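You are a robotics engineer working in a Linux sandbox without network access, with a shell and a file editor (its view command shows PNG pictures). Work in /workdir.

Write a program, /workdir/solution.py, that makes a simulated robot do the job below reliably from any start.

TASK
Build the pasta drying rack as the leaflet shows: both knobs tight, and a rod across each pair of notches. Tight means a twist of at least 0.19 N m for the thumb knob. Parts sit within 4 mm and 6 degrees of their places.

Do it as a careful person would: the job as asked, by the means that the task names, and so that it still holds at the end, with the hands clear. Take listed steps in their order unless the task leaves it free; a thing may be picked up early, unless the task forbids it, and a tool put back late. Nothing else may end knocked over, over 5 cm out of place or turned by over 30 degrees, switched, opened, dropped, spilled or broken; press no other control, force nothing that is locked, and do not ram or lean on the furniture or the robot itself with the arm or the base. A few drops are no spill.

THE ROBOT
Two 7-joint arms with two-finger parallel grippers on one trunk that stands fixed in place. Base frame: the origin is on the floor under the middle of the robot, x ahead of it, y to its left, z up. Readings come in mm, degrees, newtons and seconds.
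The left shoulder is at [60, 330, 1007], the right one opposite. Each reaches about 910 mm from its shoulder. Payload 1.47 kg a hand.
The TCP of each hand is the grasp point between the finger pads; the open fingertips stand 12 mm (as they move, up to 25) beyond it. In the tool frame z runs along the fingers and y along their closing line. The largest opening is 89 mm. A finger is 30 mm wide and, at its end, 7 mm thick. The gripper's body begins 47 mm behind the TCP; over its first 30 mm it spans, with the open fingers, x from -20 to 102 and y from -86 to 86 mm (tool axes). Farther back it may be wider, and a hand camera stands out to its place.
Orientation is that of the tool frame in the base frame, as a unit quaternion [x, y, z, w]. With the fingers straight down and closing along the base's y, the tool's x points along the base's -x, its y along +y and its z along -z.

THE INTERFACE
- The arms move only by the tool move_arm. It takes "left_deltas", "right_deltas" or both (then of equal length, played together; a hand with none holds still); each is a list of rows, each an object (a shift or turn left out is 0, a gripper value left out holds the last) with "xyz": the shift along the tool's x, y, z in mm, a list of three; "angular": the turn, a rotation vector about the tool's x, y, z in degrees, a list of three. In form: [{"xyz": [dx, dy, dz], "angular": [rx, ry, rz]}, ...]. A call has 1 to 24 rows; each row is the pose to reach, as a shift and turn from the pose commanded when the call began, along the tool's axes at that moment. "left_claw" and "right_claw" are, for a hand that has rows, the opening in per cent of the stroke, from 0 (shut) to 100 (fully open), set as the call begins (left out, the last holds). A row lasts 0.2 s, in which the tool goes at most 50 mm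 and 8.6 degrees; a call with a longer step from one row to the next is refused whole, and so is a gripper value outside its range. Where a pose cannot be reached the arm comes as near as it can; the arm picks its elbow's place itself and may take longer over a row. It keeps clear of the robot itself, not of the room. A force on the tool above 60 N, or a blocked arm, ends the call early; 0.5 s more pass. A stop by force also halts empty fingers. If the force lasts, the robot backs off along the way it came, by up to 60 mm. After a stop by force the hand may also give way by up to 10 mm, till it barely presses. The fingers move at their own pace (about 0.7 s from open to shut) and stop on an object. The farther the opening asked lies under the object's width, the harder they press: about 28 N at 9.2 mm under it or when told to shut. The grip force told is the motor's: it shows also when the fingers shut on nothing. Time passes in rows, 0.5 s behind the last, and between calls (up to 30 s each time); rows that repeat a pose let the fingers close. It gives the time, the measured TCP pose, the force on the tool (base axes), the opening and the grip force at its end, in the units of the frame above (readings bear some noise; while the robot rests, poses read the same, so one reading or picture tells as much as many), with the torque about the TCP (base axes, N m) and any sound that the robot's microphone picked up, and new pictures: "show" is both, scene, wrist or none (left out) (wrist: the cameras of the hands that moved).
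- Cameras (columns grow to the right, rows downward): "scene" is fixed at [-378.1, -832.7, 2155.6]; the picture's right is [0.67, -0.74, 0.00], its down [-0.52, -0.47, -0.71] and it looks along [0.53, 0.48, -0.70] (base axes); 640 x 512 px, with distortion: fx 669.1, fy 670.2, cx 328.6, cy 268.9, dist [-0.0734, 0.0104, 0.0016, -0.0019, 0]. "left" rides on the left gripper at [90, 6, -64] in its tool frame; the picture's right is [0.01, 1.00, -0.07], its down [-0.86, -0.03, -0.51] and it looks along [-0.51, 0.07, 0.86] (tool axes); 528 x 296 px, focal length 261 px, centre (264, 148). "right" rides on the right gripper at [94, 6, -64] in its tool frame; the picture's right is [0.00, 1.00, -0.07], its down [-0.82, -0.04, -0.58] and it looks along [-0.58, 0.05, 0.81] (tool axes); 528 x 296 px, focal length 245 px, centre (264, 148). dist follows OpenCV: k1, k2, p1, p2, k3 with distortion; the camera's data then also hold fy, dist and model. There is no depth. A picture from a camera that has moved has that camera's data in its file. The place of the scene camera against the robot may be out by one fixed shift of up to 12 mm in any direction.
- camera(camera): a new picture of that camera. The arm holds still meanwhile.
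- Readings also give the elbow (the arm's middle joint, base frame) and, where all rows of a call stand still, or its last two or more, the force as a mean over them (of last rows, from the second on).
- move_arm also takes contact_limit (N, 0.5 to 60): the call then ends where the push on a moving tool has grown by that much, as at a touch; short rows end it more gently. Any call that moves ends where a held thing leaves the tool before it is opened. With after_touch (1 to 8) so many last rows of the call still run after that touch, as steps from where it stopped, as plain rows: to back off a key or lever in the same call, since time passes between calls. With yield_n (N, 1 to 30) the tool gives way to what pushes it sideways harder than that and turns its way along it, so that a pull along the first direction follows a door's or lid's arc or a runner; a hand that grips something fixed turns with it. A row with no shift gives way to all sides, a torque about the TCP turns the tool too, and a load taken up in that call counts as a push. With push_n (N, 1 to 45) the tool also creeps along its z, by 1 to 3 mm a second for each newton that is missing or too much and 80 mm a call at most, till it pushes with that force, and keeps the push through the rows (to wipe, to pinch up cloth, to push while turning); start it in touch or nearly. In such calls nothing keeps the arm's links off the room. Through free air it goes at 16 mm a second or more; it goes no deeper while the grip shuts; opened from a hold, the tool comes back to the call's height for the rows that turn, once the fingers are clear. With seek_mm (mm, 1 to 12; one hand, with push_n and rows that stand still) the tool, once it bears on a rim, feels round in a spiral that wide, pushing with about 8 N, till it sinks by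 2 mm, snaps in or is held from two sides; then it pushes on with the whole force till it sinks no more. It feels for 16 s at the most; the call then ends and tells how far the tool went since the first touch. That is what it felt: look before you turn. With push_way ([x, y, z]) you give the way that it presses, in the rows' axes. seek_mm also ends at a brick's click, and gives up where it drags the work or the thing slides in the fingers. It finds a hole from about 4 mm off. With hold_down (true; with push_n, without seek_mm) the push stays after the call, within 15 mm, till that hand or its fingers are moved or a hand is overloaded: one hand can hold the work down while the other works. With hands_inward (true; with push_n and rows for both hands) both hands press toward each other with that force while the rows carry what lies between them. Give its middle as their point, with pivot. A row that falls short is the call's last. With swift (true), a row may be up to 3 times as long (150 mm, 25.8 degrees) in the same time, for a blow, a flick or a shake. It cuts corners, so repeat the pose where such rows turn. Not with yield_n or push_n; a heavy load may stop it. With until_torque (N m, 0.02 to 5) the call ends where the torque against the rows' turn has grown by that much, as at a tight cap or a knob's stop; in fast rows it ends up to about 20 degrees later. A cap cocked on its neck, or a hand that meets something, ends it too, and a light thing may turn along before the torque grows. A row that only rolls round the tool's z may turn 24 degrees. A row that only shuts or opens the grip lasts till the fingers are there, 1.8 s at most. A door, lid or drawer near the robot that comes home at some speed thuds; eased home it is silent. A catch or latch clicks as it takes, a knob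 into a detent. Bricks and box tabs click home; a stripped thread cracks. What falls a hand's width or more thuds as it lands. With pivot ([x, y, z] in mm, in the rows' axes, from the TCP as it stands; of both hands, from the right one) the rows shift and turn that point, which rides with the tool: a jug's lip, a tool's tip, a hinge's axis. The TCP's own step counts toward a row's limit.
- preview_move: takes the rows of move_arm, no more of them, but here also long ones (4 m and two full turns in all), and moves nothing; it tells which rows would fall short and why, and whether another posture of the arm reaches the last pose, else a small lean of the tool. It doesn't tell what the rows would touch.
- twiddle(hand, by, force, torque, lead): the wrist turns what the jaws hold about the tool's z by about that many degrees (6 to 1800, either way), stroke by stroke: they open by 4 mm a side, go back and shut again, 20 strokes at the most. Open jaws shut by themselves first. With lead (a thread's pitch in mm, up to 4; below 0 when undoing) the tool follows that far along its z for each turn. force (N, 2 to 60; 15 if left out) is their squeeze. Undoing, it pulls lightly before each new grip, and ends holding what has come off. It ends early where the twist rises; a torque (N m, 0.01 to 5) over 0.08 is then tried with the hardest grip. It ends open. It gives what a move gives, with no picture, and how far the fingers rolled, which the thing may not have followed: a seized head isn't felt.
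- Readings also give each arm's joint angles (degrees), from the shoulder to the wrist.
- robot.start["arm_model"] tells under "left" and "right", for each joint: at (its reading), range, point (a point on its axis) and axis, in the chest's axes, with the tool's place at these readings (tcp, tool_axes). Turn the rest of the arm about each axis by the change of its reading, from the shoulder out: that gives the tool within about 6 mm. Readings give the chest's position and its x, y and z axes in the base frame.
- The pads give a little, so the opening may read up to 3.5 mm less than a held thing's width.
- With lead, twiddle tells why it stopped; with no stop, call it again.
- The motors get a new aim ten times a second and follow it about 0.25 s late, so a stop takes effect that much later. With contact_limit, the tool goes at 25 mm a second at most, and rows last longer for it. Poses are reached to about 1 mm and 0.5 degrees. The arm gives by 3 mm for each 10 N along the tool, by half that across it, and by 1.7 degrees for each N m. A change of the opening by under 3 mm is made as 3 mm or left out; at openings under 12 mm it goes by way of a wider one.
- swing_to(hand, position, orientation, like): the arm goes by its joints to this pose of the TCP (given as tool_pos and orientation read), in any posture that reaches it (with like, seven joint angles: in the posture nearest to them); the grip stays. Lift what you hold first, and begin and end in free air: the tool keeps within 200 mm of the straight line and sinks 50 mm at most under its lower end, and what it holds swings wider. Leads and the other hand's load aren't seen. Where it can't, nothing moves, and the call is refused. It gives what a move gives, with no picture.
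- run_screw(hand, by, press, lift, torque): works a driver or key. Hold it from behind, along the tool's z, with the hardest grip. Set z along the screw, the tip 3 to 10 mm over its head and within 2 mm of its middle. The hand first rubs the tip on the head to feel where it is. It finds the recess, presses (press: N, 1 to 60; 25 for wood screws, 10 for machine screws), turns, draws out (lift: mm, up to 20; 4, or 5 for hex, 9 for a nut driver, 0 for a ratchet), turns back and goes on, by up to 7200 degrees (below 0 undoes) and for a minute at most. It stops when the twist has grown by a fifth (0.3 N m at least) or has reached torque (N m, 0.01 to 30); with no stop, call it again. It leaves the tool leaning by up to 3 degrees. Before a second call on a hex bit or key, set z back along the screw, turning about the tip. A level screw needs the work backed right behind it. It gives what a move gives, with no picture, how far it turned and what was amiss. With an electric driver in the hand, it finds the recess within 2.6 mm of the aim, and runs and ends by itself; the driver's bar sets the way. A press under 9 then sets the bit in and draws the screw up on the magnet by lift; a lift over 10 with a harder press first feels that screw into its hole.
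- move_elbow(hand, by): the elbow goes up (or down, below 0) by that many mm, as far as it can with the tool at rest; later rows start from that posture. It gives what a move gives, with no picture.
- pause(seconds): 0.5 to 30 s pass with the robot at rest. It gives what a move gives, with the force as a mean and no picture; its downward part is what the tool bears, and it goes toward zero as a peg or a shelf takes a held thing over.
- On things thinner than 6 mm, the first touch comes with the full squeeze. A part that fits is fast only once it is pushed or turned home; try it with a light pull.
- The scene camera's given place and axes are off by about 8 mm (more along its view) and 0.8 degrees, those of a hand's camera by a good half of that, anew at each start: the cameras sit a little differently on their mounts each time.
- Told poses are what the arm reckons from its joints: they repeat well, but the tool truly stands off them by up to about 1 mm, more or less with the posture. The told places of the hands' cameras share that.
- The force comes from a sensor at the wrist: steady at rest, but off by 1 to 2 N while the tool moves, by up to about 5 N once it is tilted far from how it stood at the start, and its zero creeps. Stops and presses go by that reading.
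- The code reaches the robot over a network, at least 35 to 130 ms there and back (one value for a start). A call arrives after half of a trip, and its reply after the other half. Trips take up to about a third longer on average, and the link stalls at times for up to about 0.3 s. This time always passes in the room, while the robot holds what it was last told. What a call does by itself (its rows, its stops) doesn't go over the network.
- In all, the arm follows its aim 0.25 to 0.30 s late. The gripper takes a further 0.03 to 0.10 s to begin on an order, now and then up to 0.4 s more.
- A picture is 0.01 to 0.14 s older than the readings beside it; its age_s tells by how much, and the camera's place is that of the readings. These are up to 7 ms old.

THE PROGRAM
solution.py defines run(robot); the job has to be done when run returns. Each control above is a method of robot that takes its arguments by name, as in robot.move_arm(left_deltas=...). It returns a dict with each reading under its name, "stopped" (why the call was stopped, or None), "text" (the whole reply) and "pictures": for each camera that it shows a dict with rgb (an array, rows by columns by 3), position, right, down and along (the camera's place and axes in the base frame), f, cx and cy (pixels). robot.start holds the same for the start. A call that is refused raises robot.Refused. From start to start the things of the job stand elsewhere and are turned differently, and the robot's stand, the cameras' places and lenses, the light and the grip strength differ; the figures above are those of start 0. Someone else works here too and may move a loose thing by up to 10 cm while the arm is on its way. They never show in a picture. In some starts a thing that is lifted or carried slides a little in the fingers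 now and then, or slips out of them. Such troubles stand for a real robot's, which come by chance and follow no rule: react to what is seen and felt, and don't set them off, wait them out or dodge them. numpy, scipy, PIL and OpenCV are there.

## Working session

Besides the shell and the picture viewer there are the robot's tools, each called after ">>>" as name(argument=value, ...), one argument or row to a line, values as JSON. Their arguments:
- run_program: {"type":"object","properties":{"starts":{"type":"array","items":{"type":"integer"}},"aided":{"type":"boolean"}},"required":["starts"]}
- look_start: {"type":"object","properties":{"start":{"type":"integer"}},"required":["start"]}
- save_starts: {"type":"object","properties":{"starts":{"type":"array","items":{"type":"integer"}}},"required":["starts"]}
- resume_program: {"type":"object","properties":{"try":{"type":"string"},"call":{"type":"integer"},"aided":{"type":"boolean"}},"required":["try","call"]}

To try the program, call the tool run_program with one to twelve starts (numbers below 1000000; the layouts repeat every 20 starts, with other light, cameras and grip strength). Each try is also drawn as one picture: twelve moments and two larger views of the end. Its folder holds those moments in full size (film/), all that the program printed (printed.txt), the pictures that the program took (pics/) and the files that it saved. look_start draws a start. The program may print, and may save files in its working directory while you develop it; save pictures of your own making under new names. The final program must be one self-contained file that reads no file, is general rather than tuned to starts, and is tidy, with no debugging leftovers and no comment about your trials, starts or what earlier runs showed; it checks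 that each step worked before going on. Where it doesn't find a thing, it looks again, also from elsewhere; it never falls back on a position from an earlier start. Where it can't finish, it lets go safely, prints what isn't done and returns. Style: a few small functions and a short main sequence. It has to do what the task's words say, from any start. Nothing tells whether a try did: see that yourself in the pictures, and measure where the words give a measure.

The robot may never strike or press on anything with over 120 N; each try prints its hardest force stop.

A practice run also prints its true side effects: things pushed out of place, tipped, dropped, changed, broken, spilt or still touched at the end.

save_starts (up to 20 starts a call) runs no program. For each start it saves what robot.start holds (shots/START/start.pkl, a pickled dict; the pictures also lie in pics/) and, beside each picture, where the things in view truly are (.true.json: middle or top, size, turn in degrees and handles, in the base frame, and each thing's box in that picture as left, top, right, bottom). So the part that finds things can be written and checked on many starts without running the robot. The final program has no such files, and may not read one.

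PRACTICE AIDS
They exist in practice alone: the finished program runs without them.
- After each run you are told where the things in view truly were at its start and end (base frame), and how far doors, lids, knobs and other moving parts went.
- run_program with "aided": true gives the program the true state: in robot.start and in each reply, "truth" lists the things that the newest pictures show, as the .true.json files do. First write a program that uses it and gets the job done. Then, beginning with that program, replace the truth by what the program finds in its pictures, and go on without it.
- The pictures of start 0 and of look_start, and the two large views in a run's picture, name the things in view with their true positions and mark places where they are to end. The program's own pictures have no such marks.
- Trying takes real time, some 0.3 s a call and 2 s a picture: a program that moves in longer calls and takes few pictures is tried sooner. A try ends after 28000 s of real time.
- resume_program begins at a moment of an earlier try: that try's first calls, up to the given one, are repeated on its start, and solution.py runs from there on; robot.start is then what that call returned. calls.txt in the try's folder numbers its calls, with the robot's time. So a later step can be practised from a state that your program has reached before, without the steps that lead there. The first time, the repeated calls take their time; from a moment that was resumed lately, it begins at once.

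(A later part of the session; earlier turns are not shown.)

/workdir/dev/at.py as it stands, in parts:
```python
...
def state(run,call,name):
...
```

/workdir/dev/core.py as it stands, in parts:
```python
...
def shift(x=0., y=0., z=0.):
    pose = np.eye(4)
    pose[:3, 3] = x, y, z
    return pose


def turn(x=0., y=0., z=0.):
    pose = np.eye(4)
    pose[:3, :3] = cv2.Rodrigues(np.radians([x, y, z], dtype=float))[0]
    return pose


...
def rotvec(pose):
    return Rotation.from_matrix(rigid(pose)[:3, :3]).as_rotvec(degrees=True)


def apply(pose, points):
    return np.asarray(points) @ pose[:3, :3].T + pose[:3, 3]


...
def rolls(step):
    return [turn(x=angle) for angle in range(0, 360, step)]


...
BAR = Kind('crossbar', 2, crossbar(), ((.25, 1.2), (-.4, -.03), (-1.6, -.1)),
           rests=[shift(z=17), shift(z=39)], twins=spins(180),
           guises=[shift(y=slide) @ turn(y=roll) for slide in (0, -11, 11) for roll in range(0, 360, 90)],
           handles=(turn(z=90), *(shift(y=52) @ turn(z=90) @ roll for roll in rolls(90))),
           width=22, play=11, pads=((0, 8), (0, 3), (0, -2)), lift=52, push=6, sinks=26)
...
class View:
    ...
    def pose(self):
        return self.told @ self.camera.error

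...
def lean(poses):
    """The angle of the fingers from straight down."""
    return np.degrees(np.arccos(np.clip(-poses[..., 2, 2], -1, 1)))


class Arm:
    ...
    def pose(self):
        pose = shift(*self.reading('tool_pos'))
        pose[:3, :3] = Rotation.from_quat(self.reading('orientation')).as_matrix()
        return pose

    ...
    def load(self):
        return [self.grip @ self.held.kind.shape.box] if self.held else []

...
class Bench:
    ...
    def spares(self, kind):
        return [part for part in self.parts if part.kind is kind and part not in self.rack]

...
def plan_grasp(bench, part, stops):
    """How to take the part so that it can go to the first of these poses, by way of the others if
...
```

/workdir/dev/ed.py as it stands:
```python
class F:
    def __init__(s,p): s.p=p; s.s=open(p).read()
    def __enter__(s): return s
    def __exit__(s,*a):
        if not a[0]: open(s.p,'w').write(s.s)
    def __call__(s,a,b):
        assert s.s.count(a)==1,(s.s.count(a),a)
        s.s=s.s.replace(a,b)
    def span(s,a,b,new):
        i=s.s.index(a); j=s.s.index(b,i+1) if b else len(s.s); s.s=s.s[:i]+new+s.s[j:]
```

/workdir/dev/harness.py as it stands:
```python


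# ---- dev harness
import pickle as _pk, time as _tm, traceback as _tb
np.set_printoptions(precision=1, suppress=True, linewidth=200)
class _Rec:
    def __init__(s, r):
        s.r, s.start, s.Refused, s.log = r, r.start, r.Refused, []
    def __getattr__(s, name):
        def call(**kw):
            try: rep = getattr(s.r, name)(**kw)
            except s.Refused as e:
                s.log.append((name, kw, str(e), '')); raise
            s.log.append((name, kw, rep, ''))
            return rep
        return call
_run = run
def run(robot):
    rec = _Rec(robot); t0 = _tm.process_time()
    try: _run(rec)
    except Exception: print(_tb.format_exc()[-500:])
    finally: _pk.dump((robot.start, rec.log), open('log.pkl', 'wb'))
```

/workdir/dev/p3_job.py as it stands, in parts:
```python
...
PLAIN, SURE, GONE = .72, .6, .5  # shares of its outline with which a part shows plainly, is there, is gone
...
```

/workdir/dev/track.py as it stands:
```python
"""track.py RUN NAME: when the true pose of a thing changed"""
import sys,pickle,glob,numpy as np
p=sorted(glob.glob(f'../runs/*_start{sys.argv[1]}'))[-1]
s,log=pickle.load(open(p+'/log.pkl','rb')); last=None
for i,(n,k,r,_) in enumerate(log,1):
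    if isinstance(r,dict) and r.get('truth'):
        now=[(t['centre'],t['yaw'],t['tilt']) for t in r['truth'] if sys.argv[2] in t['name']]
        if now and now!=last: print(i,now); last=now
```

>>> resume_program(
  try="034_start283",
  call=183,
  aided=true,
)

```text
start 283: the program ran to its end; ended at 431 s after 64 calls; force stops 0; side effects: the hand isn't clear of pasta bar; picture: runs/037_start283/film.png
truly, at the start (base frame, mm): green marble base middle [459.0, 46.0, 758.0], turned -134.0 degrees; rack post middle [520.0, 428.0, 852.0], turned 86.0 degrees; notched crossbar middle [330.0, 386.0, 763.0], turned -98.0 degrees; rack post middle [503.0, 311.0, 852.0], turned -98.0 degrees; notched crossbar middle [387.0, 378.0, 763.0], turned -98.0 degrees; drying rod middle [330.0, -283.0, 770.0], turned 175.0 degrees; drying rod middle [370.0, -287.0, 770.0], turned 175.0 degrees; drying rod middle [410.0, -291.0, 770.0], turned 175.0 degrees; drying rod middle [450.0, -294.0, 770.0], turned 175.0 degrees; drying rod middle [488.0, -298.0, 770.0], turned -5.0 degrees; drying rod middle [528.0, -302.0, 770.0], turned -5.0 degrees; thumb knob middle [473.0, 273.0, 762.0], turned -34.0 degrees; thumb knob middle [417.0, 258.0, 762.0], turned 15.0 degrees; purple drying mat middle [429.0, -292.0, 756.0], turned -95.0 degrees; pasta rack leaflet middle [725.0, 92.0, 885.0], turned -94.0 degrees; blue drying mat middle [428.0, 372.0, 757.0], turned -98.0 degrees
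truly, at the end (base frame, mm): green marble base middle [459.0, 46.0, 758.0], turned -134.0 degrees; rack post middle [521.0, 110.0, 854.0], turned 46.0 degrees; notched crossbar middle [331.0, 387.0, 763.0], turned -98.0 degrees; rack post middle [398.0, -18.0, 854.0], turned -134.0 degrees; notched crossbar middle [399.0, -19.0, 932.0], turned 136.0 degrees; drying rod middle [330.0, -283.0, 770.0], turned 175.0 degrees; drying rod middle [370.0, -287.0, 770.0], turned 175.0 degrees; drying rod middle [410.0, -291.0, 770.0], turned 175.0 degrees; drying rod middle [450.0, -294.0, 770.0], turned 175.0 degrees; drying rod middle [488.0, -298.0, 770.0], turned -5.0 degrees; drying rod middle [528.0, -302.0, 770.0], turned -5.0 degrees; thumb knob middle [473.0, 273.0, 762.0], turned -34.0 degrees; thumb knob middle [417.0, 258.0, 762.0], turned 15.0 degrees; blue drying mat middle [428.0, 372.0, 757.0], turned -98.0 degrees; purple drying mat middle [429.0, -292.0, 756.0], turned -95.0 degrees
-5 785.4 -1.3 21.6 32.8 [ 5. -1.  6.]
-4 785.4 3.0 21.6 32.0 [0. 0. 6.]
-3 785.5 5.1 21.6 33.2 [0. 1. 0.]
-2.5 783.1 -0.5 21.6 33.2 [0. 0. 0.]
-2 782.4 -0.3 21.6 33.2 [0. 0. 0.]
-1.5 781.6 -0.8 21.6 33.2 [0. 1. 0.]
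-1 781.9 -0.7 21.6 33.2 [0. 0. 0.]
-0.6 781.6 -1.0 21.6 33.2 [ 0. -1.  0.]
-0.3 780.8 -0.5 21.6 33.2 [0. 0. 0.]
0 780.0 -0.7 21.6 33.2 [0. 0. 0.]
0.3 780.6 -0.2 21.6 33.2 [0. 1. 0.]
0.6 780.3 -0.8 21.6 33.2 [ 0. -1.  0.]
1 779.6 -0.6 21.6 33.2 [ 0. -1.  0.]
1.5 778.8 -0.5 21.6 33.2 [0. 1. 0.]
2 779.0 -0.3 21.6 33.2 [0. 0. 0.]
0 780.8 -0.6 21.6 33.2 [0. 0. 0.]
```

```bash
cd /workdir && cat > solution.py <<'E'
import numpy as np
def run(robot):
    def mv(xyz=(0,0,0), n=5, **kw):
        rows=[{'xyz':[v*(k+1)/n for v in xyz]} for k in range(n)]
        r=robot.move_arm(left_deltas=rows, show='none', **kw)
        return r, [t['centre'] for t in r['truth'] if 'crossbar' in t['name']][0]
    x=0; out=[]
    for d in (4,2,1,.6,.4,.2,0,-.2,-.4,-.6,-1,-2,-4):
        mv((d-x,0,0)); x=d
        r,c=mv(left_claw=0)
        mv((0,0,-5))
        r2,c2=mv(left_claw=36.9)
        r3,c3=mv((0,0,5))
        print(d, r['left_tool_pos'][1], r2['left_gripper_width'], np.subtract(c2,c), r3['left_ft_force'][2])
        mv(left_claw=49.4)
E
```

```text
(no output)
```

>>> resume_program(
  try="034_start283",
  call=183,
  aided=true,
)

```text
start 283: the program ran to its end; ended at 456 s after 78 calls; force stops 0; side effects: the hand isn't clear of pasta bar; picture: runs/038_start283/film.png
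truly, at the start (base frame, mm): green marble base middle [459.0, 46.0, 758.0], turned -134.0 degrees; rack post middle [520.0, 428.0, 852.0], turned 86.0 degrees; notched crossbar middle [330.0, 386.0, 763.0], turned -98.0 degrees; rack post middle [503.0, 311.0, 852.0], turned -98.0 degrees; notched crossbar middle [387.0, 378.0, 763.0], turned -98.0 degrees; drying rod middle [330.0, -283.0, 770.0], turned 175.0 degrees; drying rod middle [370.0, -287.0, 770.0], turned 175.0 degrees; drying rod middle [410.0, -291.0, 770.0], turned 175.0 degrees; drying rod middle [450.0, -294.0, 770.0], turned 175.0 degrees; drying rod middle [488.0, -298.0, 770.0], turned -5.0 degrees; drying rod middle [528.0, -302.0, 770.0], turned -5.0 degrees; thumb knob middle [473.0, 273.0, 762.0], turned -34.0 degrees; thumb knob middle [417.0, 258.0, 762.0], turned 15.0 degrees; purple drying mat middle [429.0, -292.0, 756.0], turned -95.0 degrees; pasta rack leaflet middle [725.0, 92.0, 885.0], turned -94.0 degrees; blue drying mat middle [428.0, 372.0, 757.0], turned -98.0 degrees
truly, at the end (base frame, mm): green marble base middle [459.0, 46.0, 758.0], turned -134.0 degrees; rack post middle [521.0, 110.0, 854.0], turned 46.0 degrees; notched crossbar middle [330.0, 385.0, 763.0], turned -98.0 degrees; rack post middle [398.0, -18.0, 854.0], turned -134.0 degrees; notched crossbar middle [399.0, -19.0, 932.0], turned 136.0 degrees; drying rod middle [330.0, -283.0, 770.0], turned 175.0 degrees; drying rod middle [370.0, -287.0, 770.0], turned 175.0 degrees; drying rod middle [410.0, -291.0, 770.0], turned 175.0 degrees; drying rod middle [450.0, -294.0, 770.0], turned 175.0 degrees; drying rod middle [488.0, -298.0, 770.0], turned -5.0 degrees; drying rod middle [528.0, -302.0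, 770.0], turned -5.0 degrees; thumb knob middle [473.0, 273.0, 762.0], turned -34.0 degrees; thumb knob middle [417.0, 258.0, 762.0], turned 15.0 degrees; blue drying mat middle [428.0, 372.0, 757.0], turned -98.0 degrees; purple drying mat middle [429.0, -292.0, 756.0], turned -95.0 degrees
4 390.4 33.2 [0. 0. 0.] -0.4
2 387.6 33.2 [0. 1. 0.] -0.7
1 387.1 33.2 [ 0. -1.  0.] -0.6
0.6 386.5 32.8 [0. 0. 0.] -1.2
0.4 387.0 33.2 [ 0. -1.  0.] -0.9
0.2 386.8 33.2 [0. 0. 0.] -0.8
0 386.7 33.2 [0. 0. 0.] -0.4
-0.2 385.9 33.2 [0. 0. 0.] -0.2
-0.4 385.8 33.2 [0. 0. 0.] -0.2
-0.6 385.5 33.2 [1. 0. 0.] -0.4
-1 385.1 33.2 [-1.  0.  0.] -0.3
-2 383.8 33.2 [0. 0. 0.] -0.5
-4 382.3 33.2 [-1.  0.  0.] -0.4
```

```bash
cd /workdir && cat > solution.py <<'E'
import numpy as np
from scipy.spatial.transform import Rotation as R
def run(robot):
    S={}
    def mv(xyz=(0,0,0), n=2, rz=0, **kw):
        rows=[{'xyz':[float(v)*(k+1)/n for v in xyz],'angular':[0,0,rz*(k+1)/n]} for k in range(n)]
        r=robot.move_arm(left_deltas=rows, show='none', **kw)
        t=[t for t in r['truth'] if 'crossbar' in t['name']][0]
        S['rel']=R.from_quat(r['left_orientation']).inv().apply(np.subtract(t['centre'],r['left_tool_pos']))
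        return r, t['centre']
    rng=np.random.default_rng(1); mv(); was=False; out=[]
    for i in range(300):
        d=0 if i==0 else (rng.uniform(-.5,.5) if i%3 else rng.uniform(2,6)*rng.choice([-1,1]))
        if not was and i: mv((S['rel'][0]+d,S['rel'][1]+rng.uniform(-1,1),0))
        r,c=mv(left_claw=0,n=4)
        mv((0,0,-5))
        r2,c2=mv(left_claw=36.9,n=3)
        h=c2[2]-c[2]>2
        r3,c3=mv((0,0,7 if h else 5))
        if h: mv((0,0,-2)); out.append((i,round(d,1),r3['left_ft_force'][2]))
        else: mv(left_claw=49.4)
        was=h
    print(len(out),out[:40])
E
```

```text
(no output)
```

>>> resume_program(
  try="034_start283",
  call=183,
  aided=true,
)

```text
start 283: the program ran to its end; ended at 2509 s after 1739 calls; force stops 0; side effects: pasta bar is still touched; picture: runs/039_start283/film.png
truly, at the start (base frame, mm): green marble base middle [459.0, 46.0, 758.0], turned -134.0 degrees; rack post middle [520.0, 428.0, 852.0], turned 86.0 degrees; notched crossbar middle [330.0, 386.0, 763.0], turned -98.0 degrees; rack post middle [503.0, 311.0, 852.0], turned -98.0 degrees; notched crossbar middle [387.0, 378.0, 763.0], turned -98.0 degrees; drying rod middle [330.0, -283.0, 770.0], turned 175.0 degrees; drying rod middle [370.0, -287.0, 770.0], turned 175.0 degrees; drying rod middle [410.0, -291.0, 770.0], turned 175.0 degrees; drying rod middle [450.0, -294.0, 770.0], turned 175.0 degrees; drying rod middle [488.0, -298.0, 770.0], turned -5.0 degrees; drying rod middle [528.0, -302.0, 770.0], turned -5.0 degrees; thumb knob middle [473.0, 273.0, 762.0], turned -34.0 degrees; thumb knob middle [417.0, 258.0, 762.0], turned 15.0 degrees; purple drying mat middle [429.0, -292.0, 756.0], turned -95.0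 degrees; pasta rack leaflet middle [725.0, 92.0, 885.0], turned -94.0 degrees; blue drying mat middle [428.0, 372.0, 757.0], turned -98.0 degrees
truly, at the end (base frame, mm): green marble base middle [459.0, 46.0, 758.0], turned -134.0 degrees; rack post middle [521.0, 110.0, 854.0], turned 46.0 degrees; notched crossbar middle [346.0, 393.0, 764.0], turned -99.0 degrees; rack post middle [398.0, -18.0, 854.0], turned -134.0 degrees; notched crossbar middle [399.0, -19.0, 932.0], turned 136.0 degrees; drying rod middle [330.0, -283.0, 770.0], turned 175.0 degrees; drying rod middle [370.0, -287.0, 770.0], turned 175.0 degrees; drying rod middle [410.0, -291.0, 770.0], turned 175.0 degrees; drying rod middle [450.0, -294.0, 770.0], turned 175.0 degrees; drying rod middle [488.0, -298.0, 770.0], turned -5.0 degrees; drying rod middle [528.0, -302.0, 770.0], turned -5.0 degrees; thumb knob middle [473.0, 273.0, 762.0], turned -34.0 degrees; thumb knob middle [417.0, 258.0, 762.0], turned 15.0 degrees; blue drying mat middle [428.0, 372.0, 757.0], turned -98.0 degrees; purple drying mat middle [429.0, -292.0, 756.0], turned -95.0 degrees; checked napkin middle [555.0, 784.0, 768.0], its own corners [[521.0, 721.0, 745.0], [463.0, 826.0, 752.0], [520.0, 873.0, 745.0], [683.0, 723.0, 745.0]], 27% lying open
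62 [(0, 0, 2.7), (1, 0.0, 3.4), (2, 0.5, 2.6), (3, np.float64(2.6), 2.1), (4, -0.2, 4.5), (5, -0.1, 0.7), (25, 0.0, 1.4), (32, -0.2, 2.0), (33, np.float64(-4.6), -1.3), (35, -0.2, 2.3), (36, np.float64(4.6), -0.9), (38, 0.5, 2.5), (39, np.float64(-3.9), -1.0), (73, -0.4, 2.1), (74, 0.3, 1.1), (75, np.float64(3.2), 1.4), (76, 0.0, 4.0), (77, -0.4, 2.6), (78, np.float64(5.9), 0.7), (79, -0.1, 0.7), (86, 0.0, 0.3), (127, -0.1, 1.6), (128, -0.3, 2.5), (129, np.float64(-3.5), 2.9), (130, -0.4, 0.1), (139, -0.1, 3.3), (140, 0.4, -1.2), (154, 0.1, 1.0), (155, -0.0, 1.1), (156, np.float64(-5.3), 1.3), (175, 0.0, 2.6), (176, 0.3, 1.4), (177, np.float64(3.1), 0.4), (181, 0.1, 2.0), (182, -0.5, -0.8), (185, 0.4, 2.4), (186, np.float64(-2.6), 1.8), (187, -0.1, 2.0), (188, -0.1, 4.0), (189, np.float64(4.5), 1.1)]
```

```bash
cd /workdir/dev && cat at.py; cat t3.py | head -30; cat build.sh; cat ../runs/034_start282/printed.txt; python3 track.py 282 knob | head -12
```

```text
"""state(run, call, method): replays to the first call of a Bench method at or after that call; returns M, bench, args (cached as plain data)"""
import replay,sys,pickle,os,numpy as np,core
def state(run,call,name):
    f=f'hand/at_{run}_{call}_{name}.st'
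    if not os.path.exists(f):
        M,R=replay.load(run); M.print=lambda *a:0; replay.lo=1e9; o=M.Bench if hasattr(M.Bench,name) else M; g=getattr(o,name)
        def h(b,*a,**k):
            if R.i>=call:
                pass
                for kind in M.KINDS: kind.tag=kind.name
                class P(pickle.Pickler):
                    def persistent_id(s,x): return x.name if isinstance(x,M.Kind) else "robot" if x is R else None
                P(open(f,'wb')).dump((b,a,R.truth)); raise replay.Done()
            return g(b,*a,**k)
        setattr(o,name,h)
        try: M.run(R)
        except replay.Done: pass
    sys.modules['sol']=core
    class U(pickle.Unpickler):
        def persistent_load(s,n): return ([k for k in core.KINDS if k.name==n]+[None])[0]
    return U(open(f,'rb')).load()
import at,replay,numpy as np,time
from core import *
np.set_printoptions(precision=1,suppress=True,linewidth=200)
b,(kind,spares,goal),truth=at.state('248',140,'fetch')
k=spares[0]; k.pose=shift(z=b.table[2,3]-apply(k.pose,KNOB.shape.corners)[:,2].min())@k.pose; print(k.pose[:3,3],rotvec(k.pose), 'gaps',gaps([k.box],b.obstacles(k)))
holds,hc=holds_on(KNOB,KNOB.handles,b.size); print(len(holds))
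stops=[goal,*lay_bys(b,KNOB)]
c=np.array([[rate_holds(b,a,k,p,holds,KNOB.lift)[0] for a in b.arms] for p in (k.pose,*stops)])
print(np.isfinite(c).sum(2).T); print(np.isfinite(c[0]+c).sum((1,2))); print(np.isfinite(c[1]+c).sum((1,2)))
print(sorted(set(lean(k.pose@holds[np.isfinite(c[0,0])]).round())))
import pickle,cv2
foot=b.fixtures[1]@inv(box(500,(-20,330),(-150,3))); print('knob in leaflet frame',(inv(foot)@k.box)[:3,3], foot[:3,3])
s,log=pickle.load(open('../runs/027_start248/log.pkl','rb'))
print([t for n,kk,r,_ in log if n=='camera' for t in r['truth'] if 'leaflet' in t['name']][0])
out=[]
for i,(n,kk,r,_) in enumerate(log,1):
    if n=='camera' and 140<i<161:
        v=View(r['pictures']['left'],b.arms[0].camera,[]); im=np.ascontiguousarray(r['pictures']['left']['rgb'][...,::-1])
        P=apply(inv(v.pose)@foot,[[x,y,3] for x in range(-250,251,10) for y in range(0,100,10) if y==0 or abs(x)==250])
        for p in v.pixels(P[P[:,2]>20]): cv2.circle(im,tuple(np.int32(p).tolist()),1,(0,0,255),-1)
        out.append(im)
cv2.imwrite('a.png',np.hstack([out[1],out[-2]]))
cd /workdir/dev; cat p1_vision.py p2_arm.py p3_job.py > core.py
if [ "$1" = final ]; then cp core.py ../solution.py; else cat core.py harness.py > ../solution.py; fi
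Setback: a knob is no longer where it was.
Setback: a knob is no longer where it was.
Setback: a knob is no longer where it was.
Setback: a knob is no longer where it was.
Setback: a knob is no longer where it was.
The rack is built.
1 [([399.0, 342.0, 766.0], -126.0, 0), ([547.0, 552.0, 757.0], -43.0, 180)]
161 [([399.0, 342.0, 766.0], -126.0, 0), ([546.0, 552.0, 757.0], -43.0, 180)]
162 [([399.0, 342.0, 766.0], -126.0, 0), ([548.0, 552.0, 786.0], -43.0, 180)]
163 [([399.0, 342.0, 766.0], -126.0, 0), ([483.0, 524.0, 866.0], -43.0, 180)]
164 [([399.0, 342.0, 766.0], -126.0, 0), ([532.0, 492.0, 822.0], -46.0, 157)]
165 [([399.0, 342.0, 766.0], -126.0, 0), ([547.0, 456.0, 817.0], -48.0, 138)]
166 [([399.0, 342.0, 766.0], -126.0, 0), ([514.0, 438.0, 840.0], -49.0, 122)]
167 [([399.0, 342.0, 766.0], -126.0, 0), ([437.0, 444.0, 885.0], -48.0, 107)]
168 [([399.0, 342.0, 766.0], -126.0, 0), ([329.0, 463.0, 957.0], -45.0, 90)]
169 [([399.0, 342.0, 766.0], -126.0, 0), ([391.0, 496.0, 807.0], -45.0, 90)]
171 [([399.0, 342.0, 766.0], -126.0, 0), ([392.0, 496.0, 809.0], -45.0, 87)]
172 [([399.0, 342.0, 766.0], -126.0, 0), ([391.0, 497.0, 773.0], -45.0, 87)]
```

```bash
cd /workdir/dev && python3 track.py 282 knob | sed -n 13,40p | cut -c1-110 | awk 'NR<6 || NR%4==0'; timeout 560 python3 replay.py 282 173 330 -v 2>&1 | grep -v "^ *$" | cut -c1-170 | grep -n -i -E "knob|Setback" | head -50
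```

```text
173 [([399.0, 342.0, 766.0], -126.0, 0), ([392.0, 496.0, 770.0], -45.0, 86)]
565 [([399.0, 342.0, 766.0], -126.0, 0), ([392.0, 496.0, 798.0], -45.0, 86)]
566 [([399.0, 342.0, 766.0], -126.0, 0), ([475.0, 418.0, 864.0], -54.0, 80)]
567 [([399.0, 342.0, 766.0], -126.0, 0), ([469.0, 412.0, 950.0], -58.0, 80)]
568 [([399.0, 342.0, 766.0], -126.0, 0), ([392.0, 496.0, 1038.0], -45.0, 86)]
571 [([399.0, 342.0, 766.0], -126.0, 0), ([392.0, 231.0, 1034.0], -59.0, 3)]
576 [([399.0, 342.0, 766.0], -126.0, 0), ([463.0, 206.0, 981.0], -59.0, 2)]
580 [([399.0, 342.0, 766.0], -126.0, 0), ([460.0, 213.0, 977.0], -59.0, 0)]
625 [([399.0, 342.0, 766.0], -126.0, 0), ([460.0, 212.0, 969.0], -61.0, 0)]
644 [([399.0, 342.0, 1035.0], -126.0, 0), ([460.0, 212.0, 969.0], -63.0, 0)]
649 [([425.0, 19.0, 1004.0], -131.0, 4), ([460.0, 212.0, 969.0], -63.0, 0)]
1:188 admit knob True 0.75/393 e[ 0.3  0.7 -1. ] y-45 t86
14:230 pick knob left [389.3 493.6 769.5] e[ 0.3  0.7 -1. ] y-45 t86
15:235 knob 1v 0.60/157 d0.5 e[ 0.1  1.  -1.1] y-45 t86
16:235 >> Setback: a knob is no longer where it was.
17:310 cros 2v 0.81/775 d0.3 e[-0.1  0.4 -0.5] y170 t0 | cros 2v 0.77/770 d0.2 e[ 0.6  0.4 -0.7] y170 t0 | knob 2v 0.31/220 d1.3 e[  60.6 -129.3  208.6] y-126 t0 | knob 2v 0
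```

```bash
cd /workdir/dev && timeout 570 python3 replay.py 282 173 570 -v > r1.txt 2>&1; cut -c1-150 r1.txt | grep -E "admit knob|pick knob|^[0-9]+ knob|Setback" | head -40
```

```text
188 admit knob True 0.75/393 e[ 0.3  0.7 -1. ] y-45 t86
230 pick knob left [389.3 493.6 769.5] e[ 0.3  0.7 -1. ] y-45 t86
235 knob 1v 0.60/157 d0.5 e[ 0.1  1.  -1.1] y-45 t86
235 >> Setback: a knob is no longer where it was.
371 admit knob True 0.87/120 e[-2.   5.3 -4.2] y-45 t86
380 pick knob left [387.2 498.2 766.3] e[-2.   5.3 -4.2] y-45 t86
385 knob 1v 0.46/157 d0.6 e[-2.4  5.  -4. ] y-45 t86
385 >> Setback: a knob is no longer where it was.
500 admit knob True 0.74/393 e[ 0.5  1.  -0.9] y-45 t86
500 pick knob left [389.6 494.  769.6] e[ 0.5  1.  -0.9] y-45 t86
503 knob 1v 0.62/157 d0.4 e[ 0.2  1.  -1. ] y-45 t86
506 knob 2v 0.55/313 d0.1 e[ 0.3  0.9 -0.8] y-45 t86
507 >> Setback: a knob is no longer where it was.
521 admit knob True 0.71/394 e[ 0.3  1.  -0.9] y-45 t86
521 pick knob left [389.2 494.1 769.5] e[ 0.3  1.  -0.9] y-45 t86
524 knob 1v 0.60/157 d0.3 e[ 0.2  0.8 -1. ] y-45 t86
524 >> Setback: a knob is no longer where it was.
538 admit knob True 0.71/392 e[ 0.1  1.  -1. ] y-45 t86
538 pick knob left [389.2 494.  769.5] e[ 0.1  1.  -1. ] y-45 t86
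541 knob 1v 0.55/157 d0.1 e[ 0.2  1.1 -1.1] y-45 t86
541 >> Setback: a knob is no longer where it was.
555 admit knob True 0.73/393 e[ 0.3  1.  -0.7] y-45 t86
555 pick knob left [389.4 494.  769.8] e[ 0.3  1.  -0.7] y-45 t86
```

```bash
cd /workdir/dev && python3 - <<'E'
import pickle,cv2,numpy as np
s,L=pickle.load(open('../runs/034_start282/log.pkl','rb'))
ims=[L[i-1][2]['pictures']['left']['rgb'][100:296,160:370,::-1] for i in (235,503,506)]
cv2.imwrite('a.png',cv2.resize(np.hstack(ims),None,fx=1.6,fy=1.6,interpolation=cv2.INTER_CUBIC))
E
```

```text
(no output)
```

View /workdir/dev/a.png

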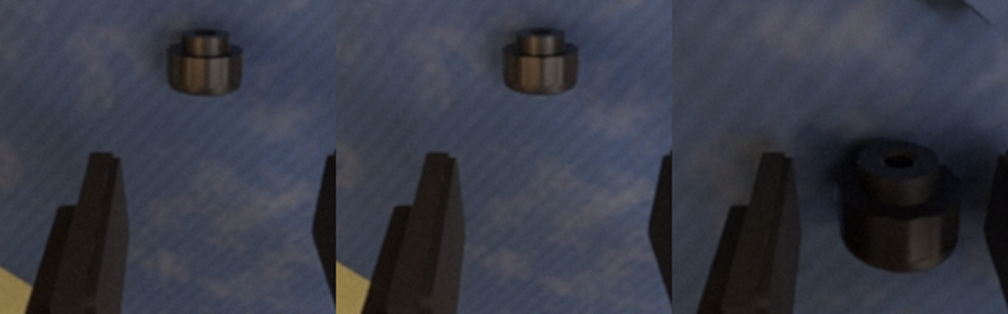

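```bash
cd /workdir/dev
cat > t19.py <<'E'
import at,replay,numpy as np,time
from core import *
np.set_printoptions(precision=1,suppress=True,linewidth=200)
b,(kind,spares,goal),truth=at.state('034_start283',215,'fetch')
print([ (p.pose[:3,3],rotvec(p.pose)) for p in spares])
for ys in ((52,),(52,84),(52,84,108)):
    BAR.handles=(shift(y=3)@turn(z=90), *(shift(y=y) @ turn(z=90) @ roll for y in ys for roll in rolls(90)))
    t=time.time(); p=plan_grasp(b,spares[0],[goal]); print(ys, p and (p[0].side,p[1][:3,3],lean(p[2])), time.time()-t)
E
sed -n 1,25p replay.py; timeout 500 python3 t19.py
```

```text
"""replay.py RUN [from [to]] [-c (use core.py)] [-v]: replays a log through the program and prints what it believed."""
import sys,pickle,types,glob,numpy as np
np.set_printoptions(precision=1,suppress=True,linewidth=200)
NAMES={'base':'base','post':'rack post','crossbar':'crossbar','knob':'thumb knob','rod':'drying rod'}
class Done(BaseException): pass
def load(run,core=False):
    path=sorted(glob.glob(f'../runs/{run}' if '_' in run else f'../runs/*_start{run}'))[-1]
    src=open('core.py' if core else path+'/solution.py').read(); src=src.split('# ---- dev harness')[0]+''.join(open(path+'/solution.py').read().split('# ---- drop injection')[1:]).replace('len(arm.robot.log)','0')
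    M=types.ModuleType('sol'); sys.modules['sol']=M; exec(compile(src,'core.py' if core else path+'/solution.py','exec'),M.__dict__)
    start,log=pickle.load(open(path+'/log.pkl','rb'))
    class Robot:
        class Refused(Exception): pass
        i=0; truth=None; stop=None
        def __getattr__(s,name):
            def call(**kw):
                if s.i>=len(log) or s.i==s.stop: raise Done('end')
                n,k,rep,_=log[s.i]
                if n!=name: raise Done(f'diverged at {s.i}: {name} for {n}')
                s.i+=1
                if isinstance(rep,str):
                    if not any(isinstance(l[2],str) for l in log[s.i-6:s.i-1]): say('REFUSED',rep[:20])
                    raise s.Refused(rep)
                if rep.get('truth'): s.truth=rep['truth']
                if rep.get('stopped') and 'contact_limit' not in kw: say('STOP',name,rep['stopped'])
                if name=='twiddle': say('twiddle',[l for l in rep['text'].split('\n') if 'roll' in l or 'stopped' in l])
[(array([501.3,  21.8, 783. ]), array([  0.5,  -0.1, 145.7]))]
(52,) None 0.29536914825439453
(52, 84) None 0.6733715534210205
(52, 84, 108) None 0.9737725257873535
```

```bash
cd /workdir/dev && python3 - <<'E'
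from ed import F
with F('p1_vision.py') as r:
    r("handles=(turn(z=90), *(shift(y=52)", "handles=(shift(y=3) @ turn(z=90), *(shift(y=52)")
with F('p3_job.py') as r:
    r("return share > SURE and abs(along) < 18", "return share > SURE - bench.setbacks / 10 and abs(along) < 18")
E
sh build.sh; grep -n "shift(y=3)\|setbacks / 10" ../solution.py
```

```text
189:           handles=(shift(y=3) @ turn(z=90), *(shift(y=52) @ turn(z=90) @ roll for roll in rolls(90))),
1112:    return share > SURE - bench.setbacks / 10 and abs(along) < 18
```

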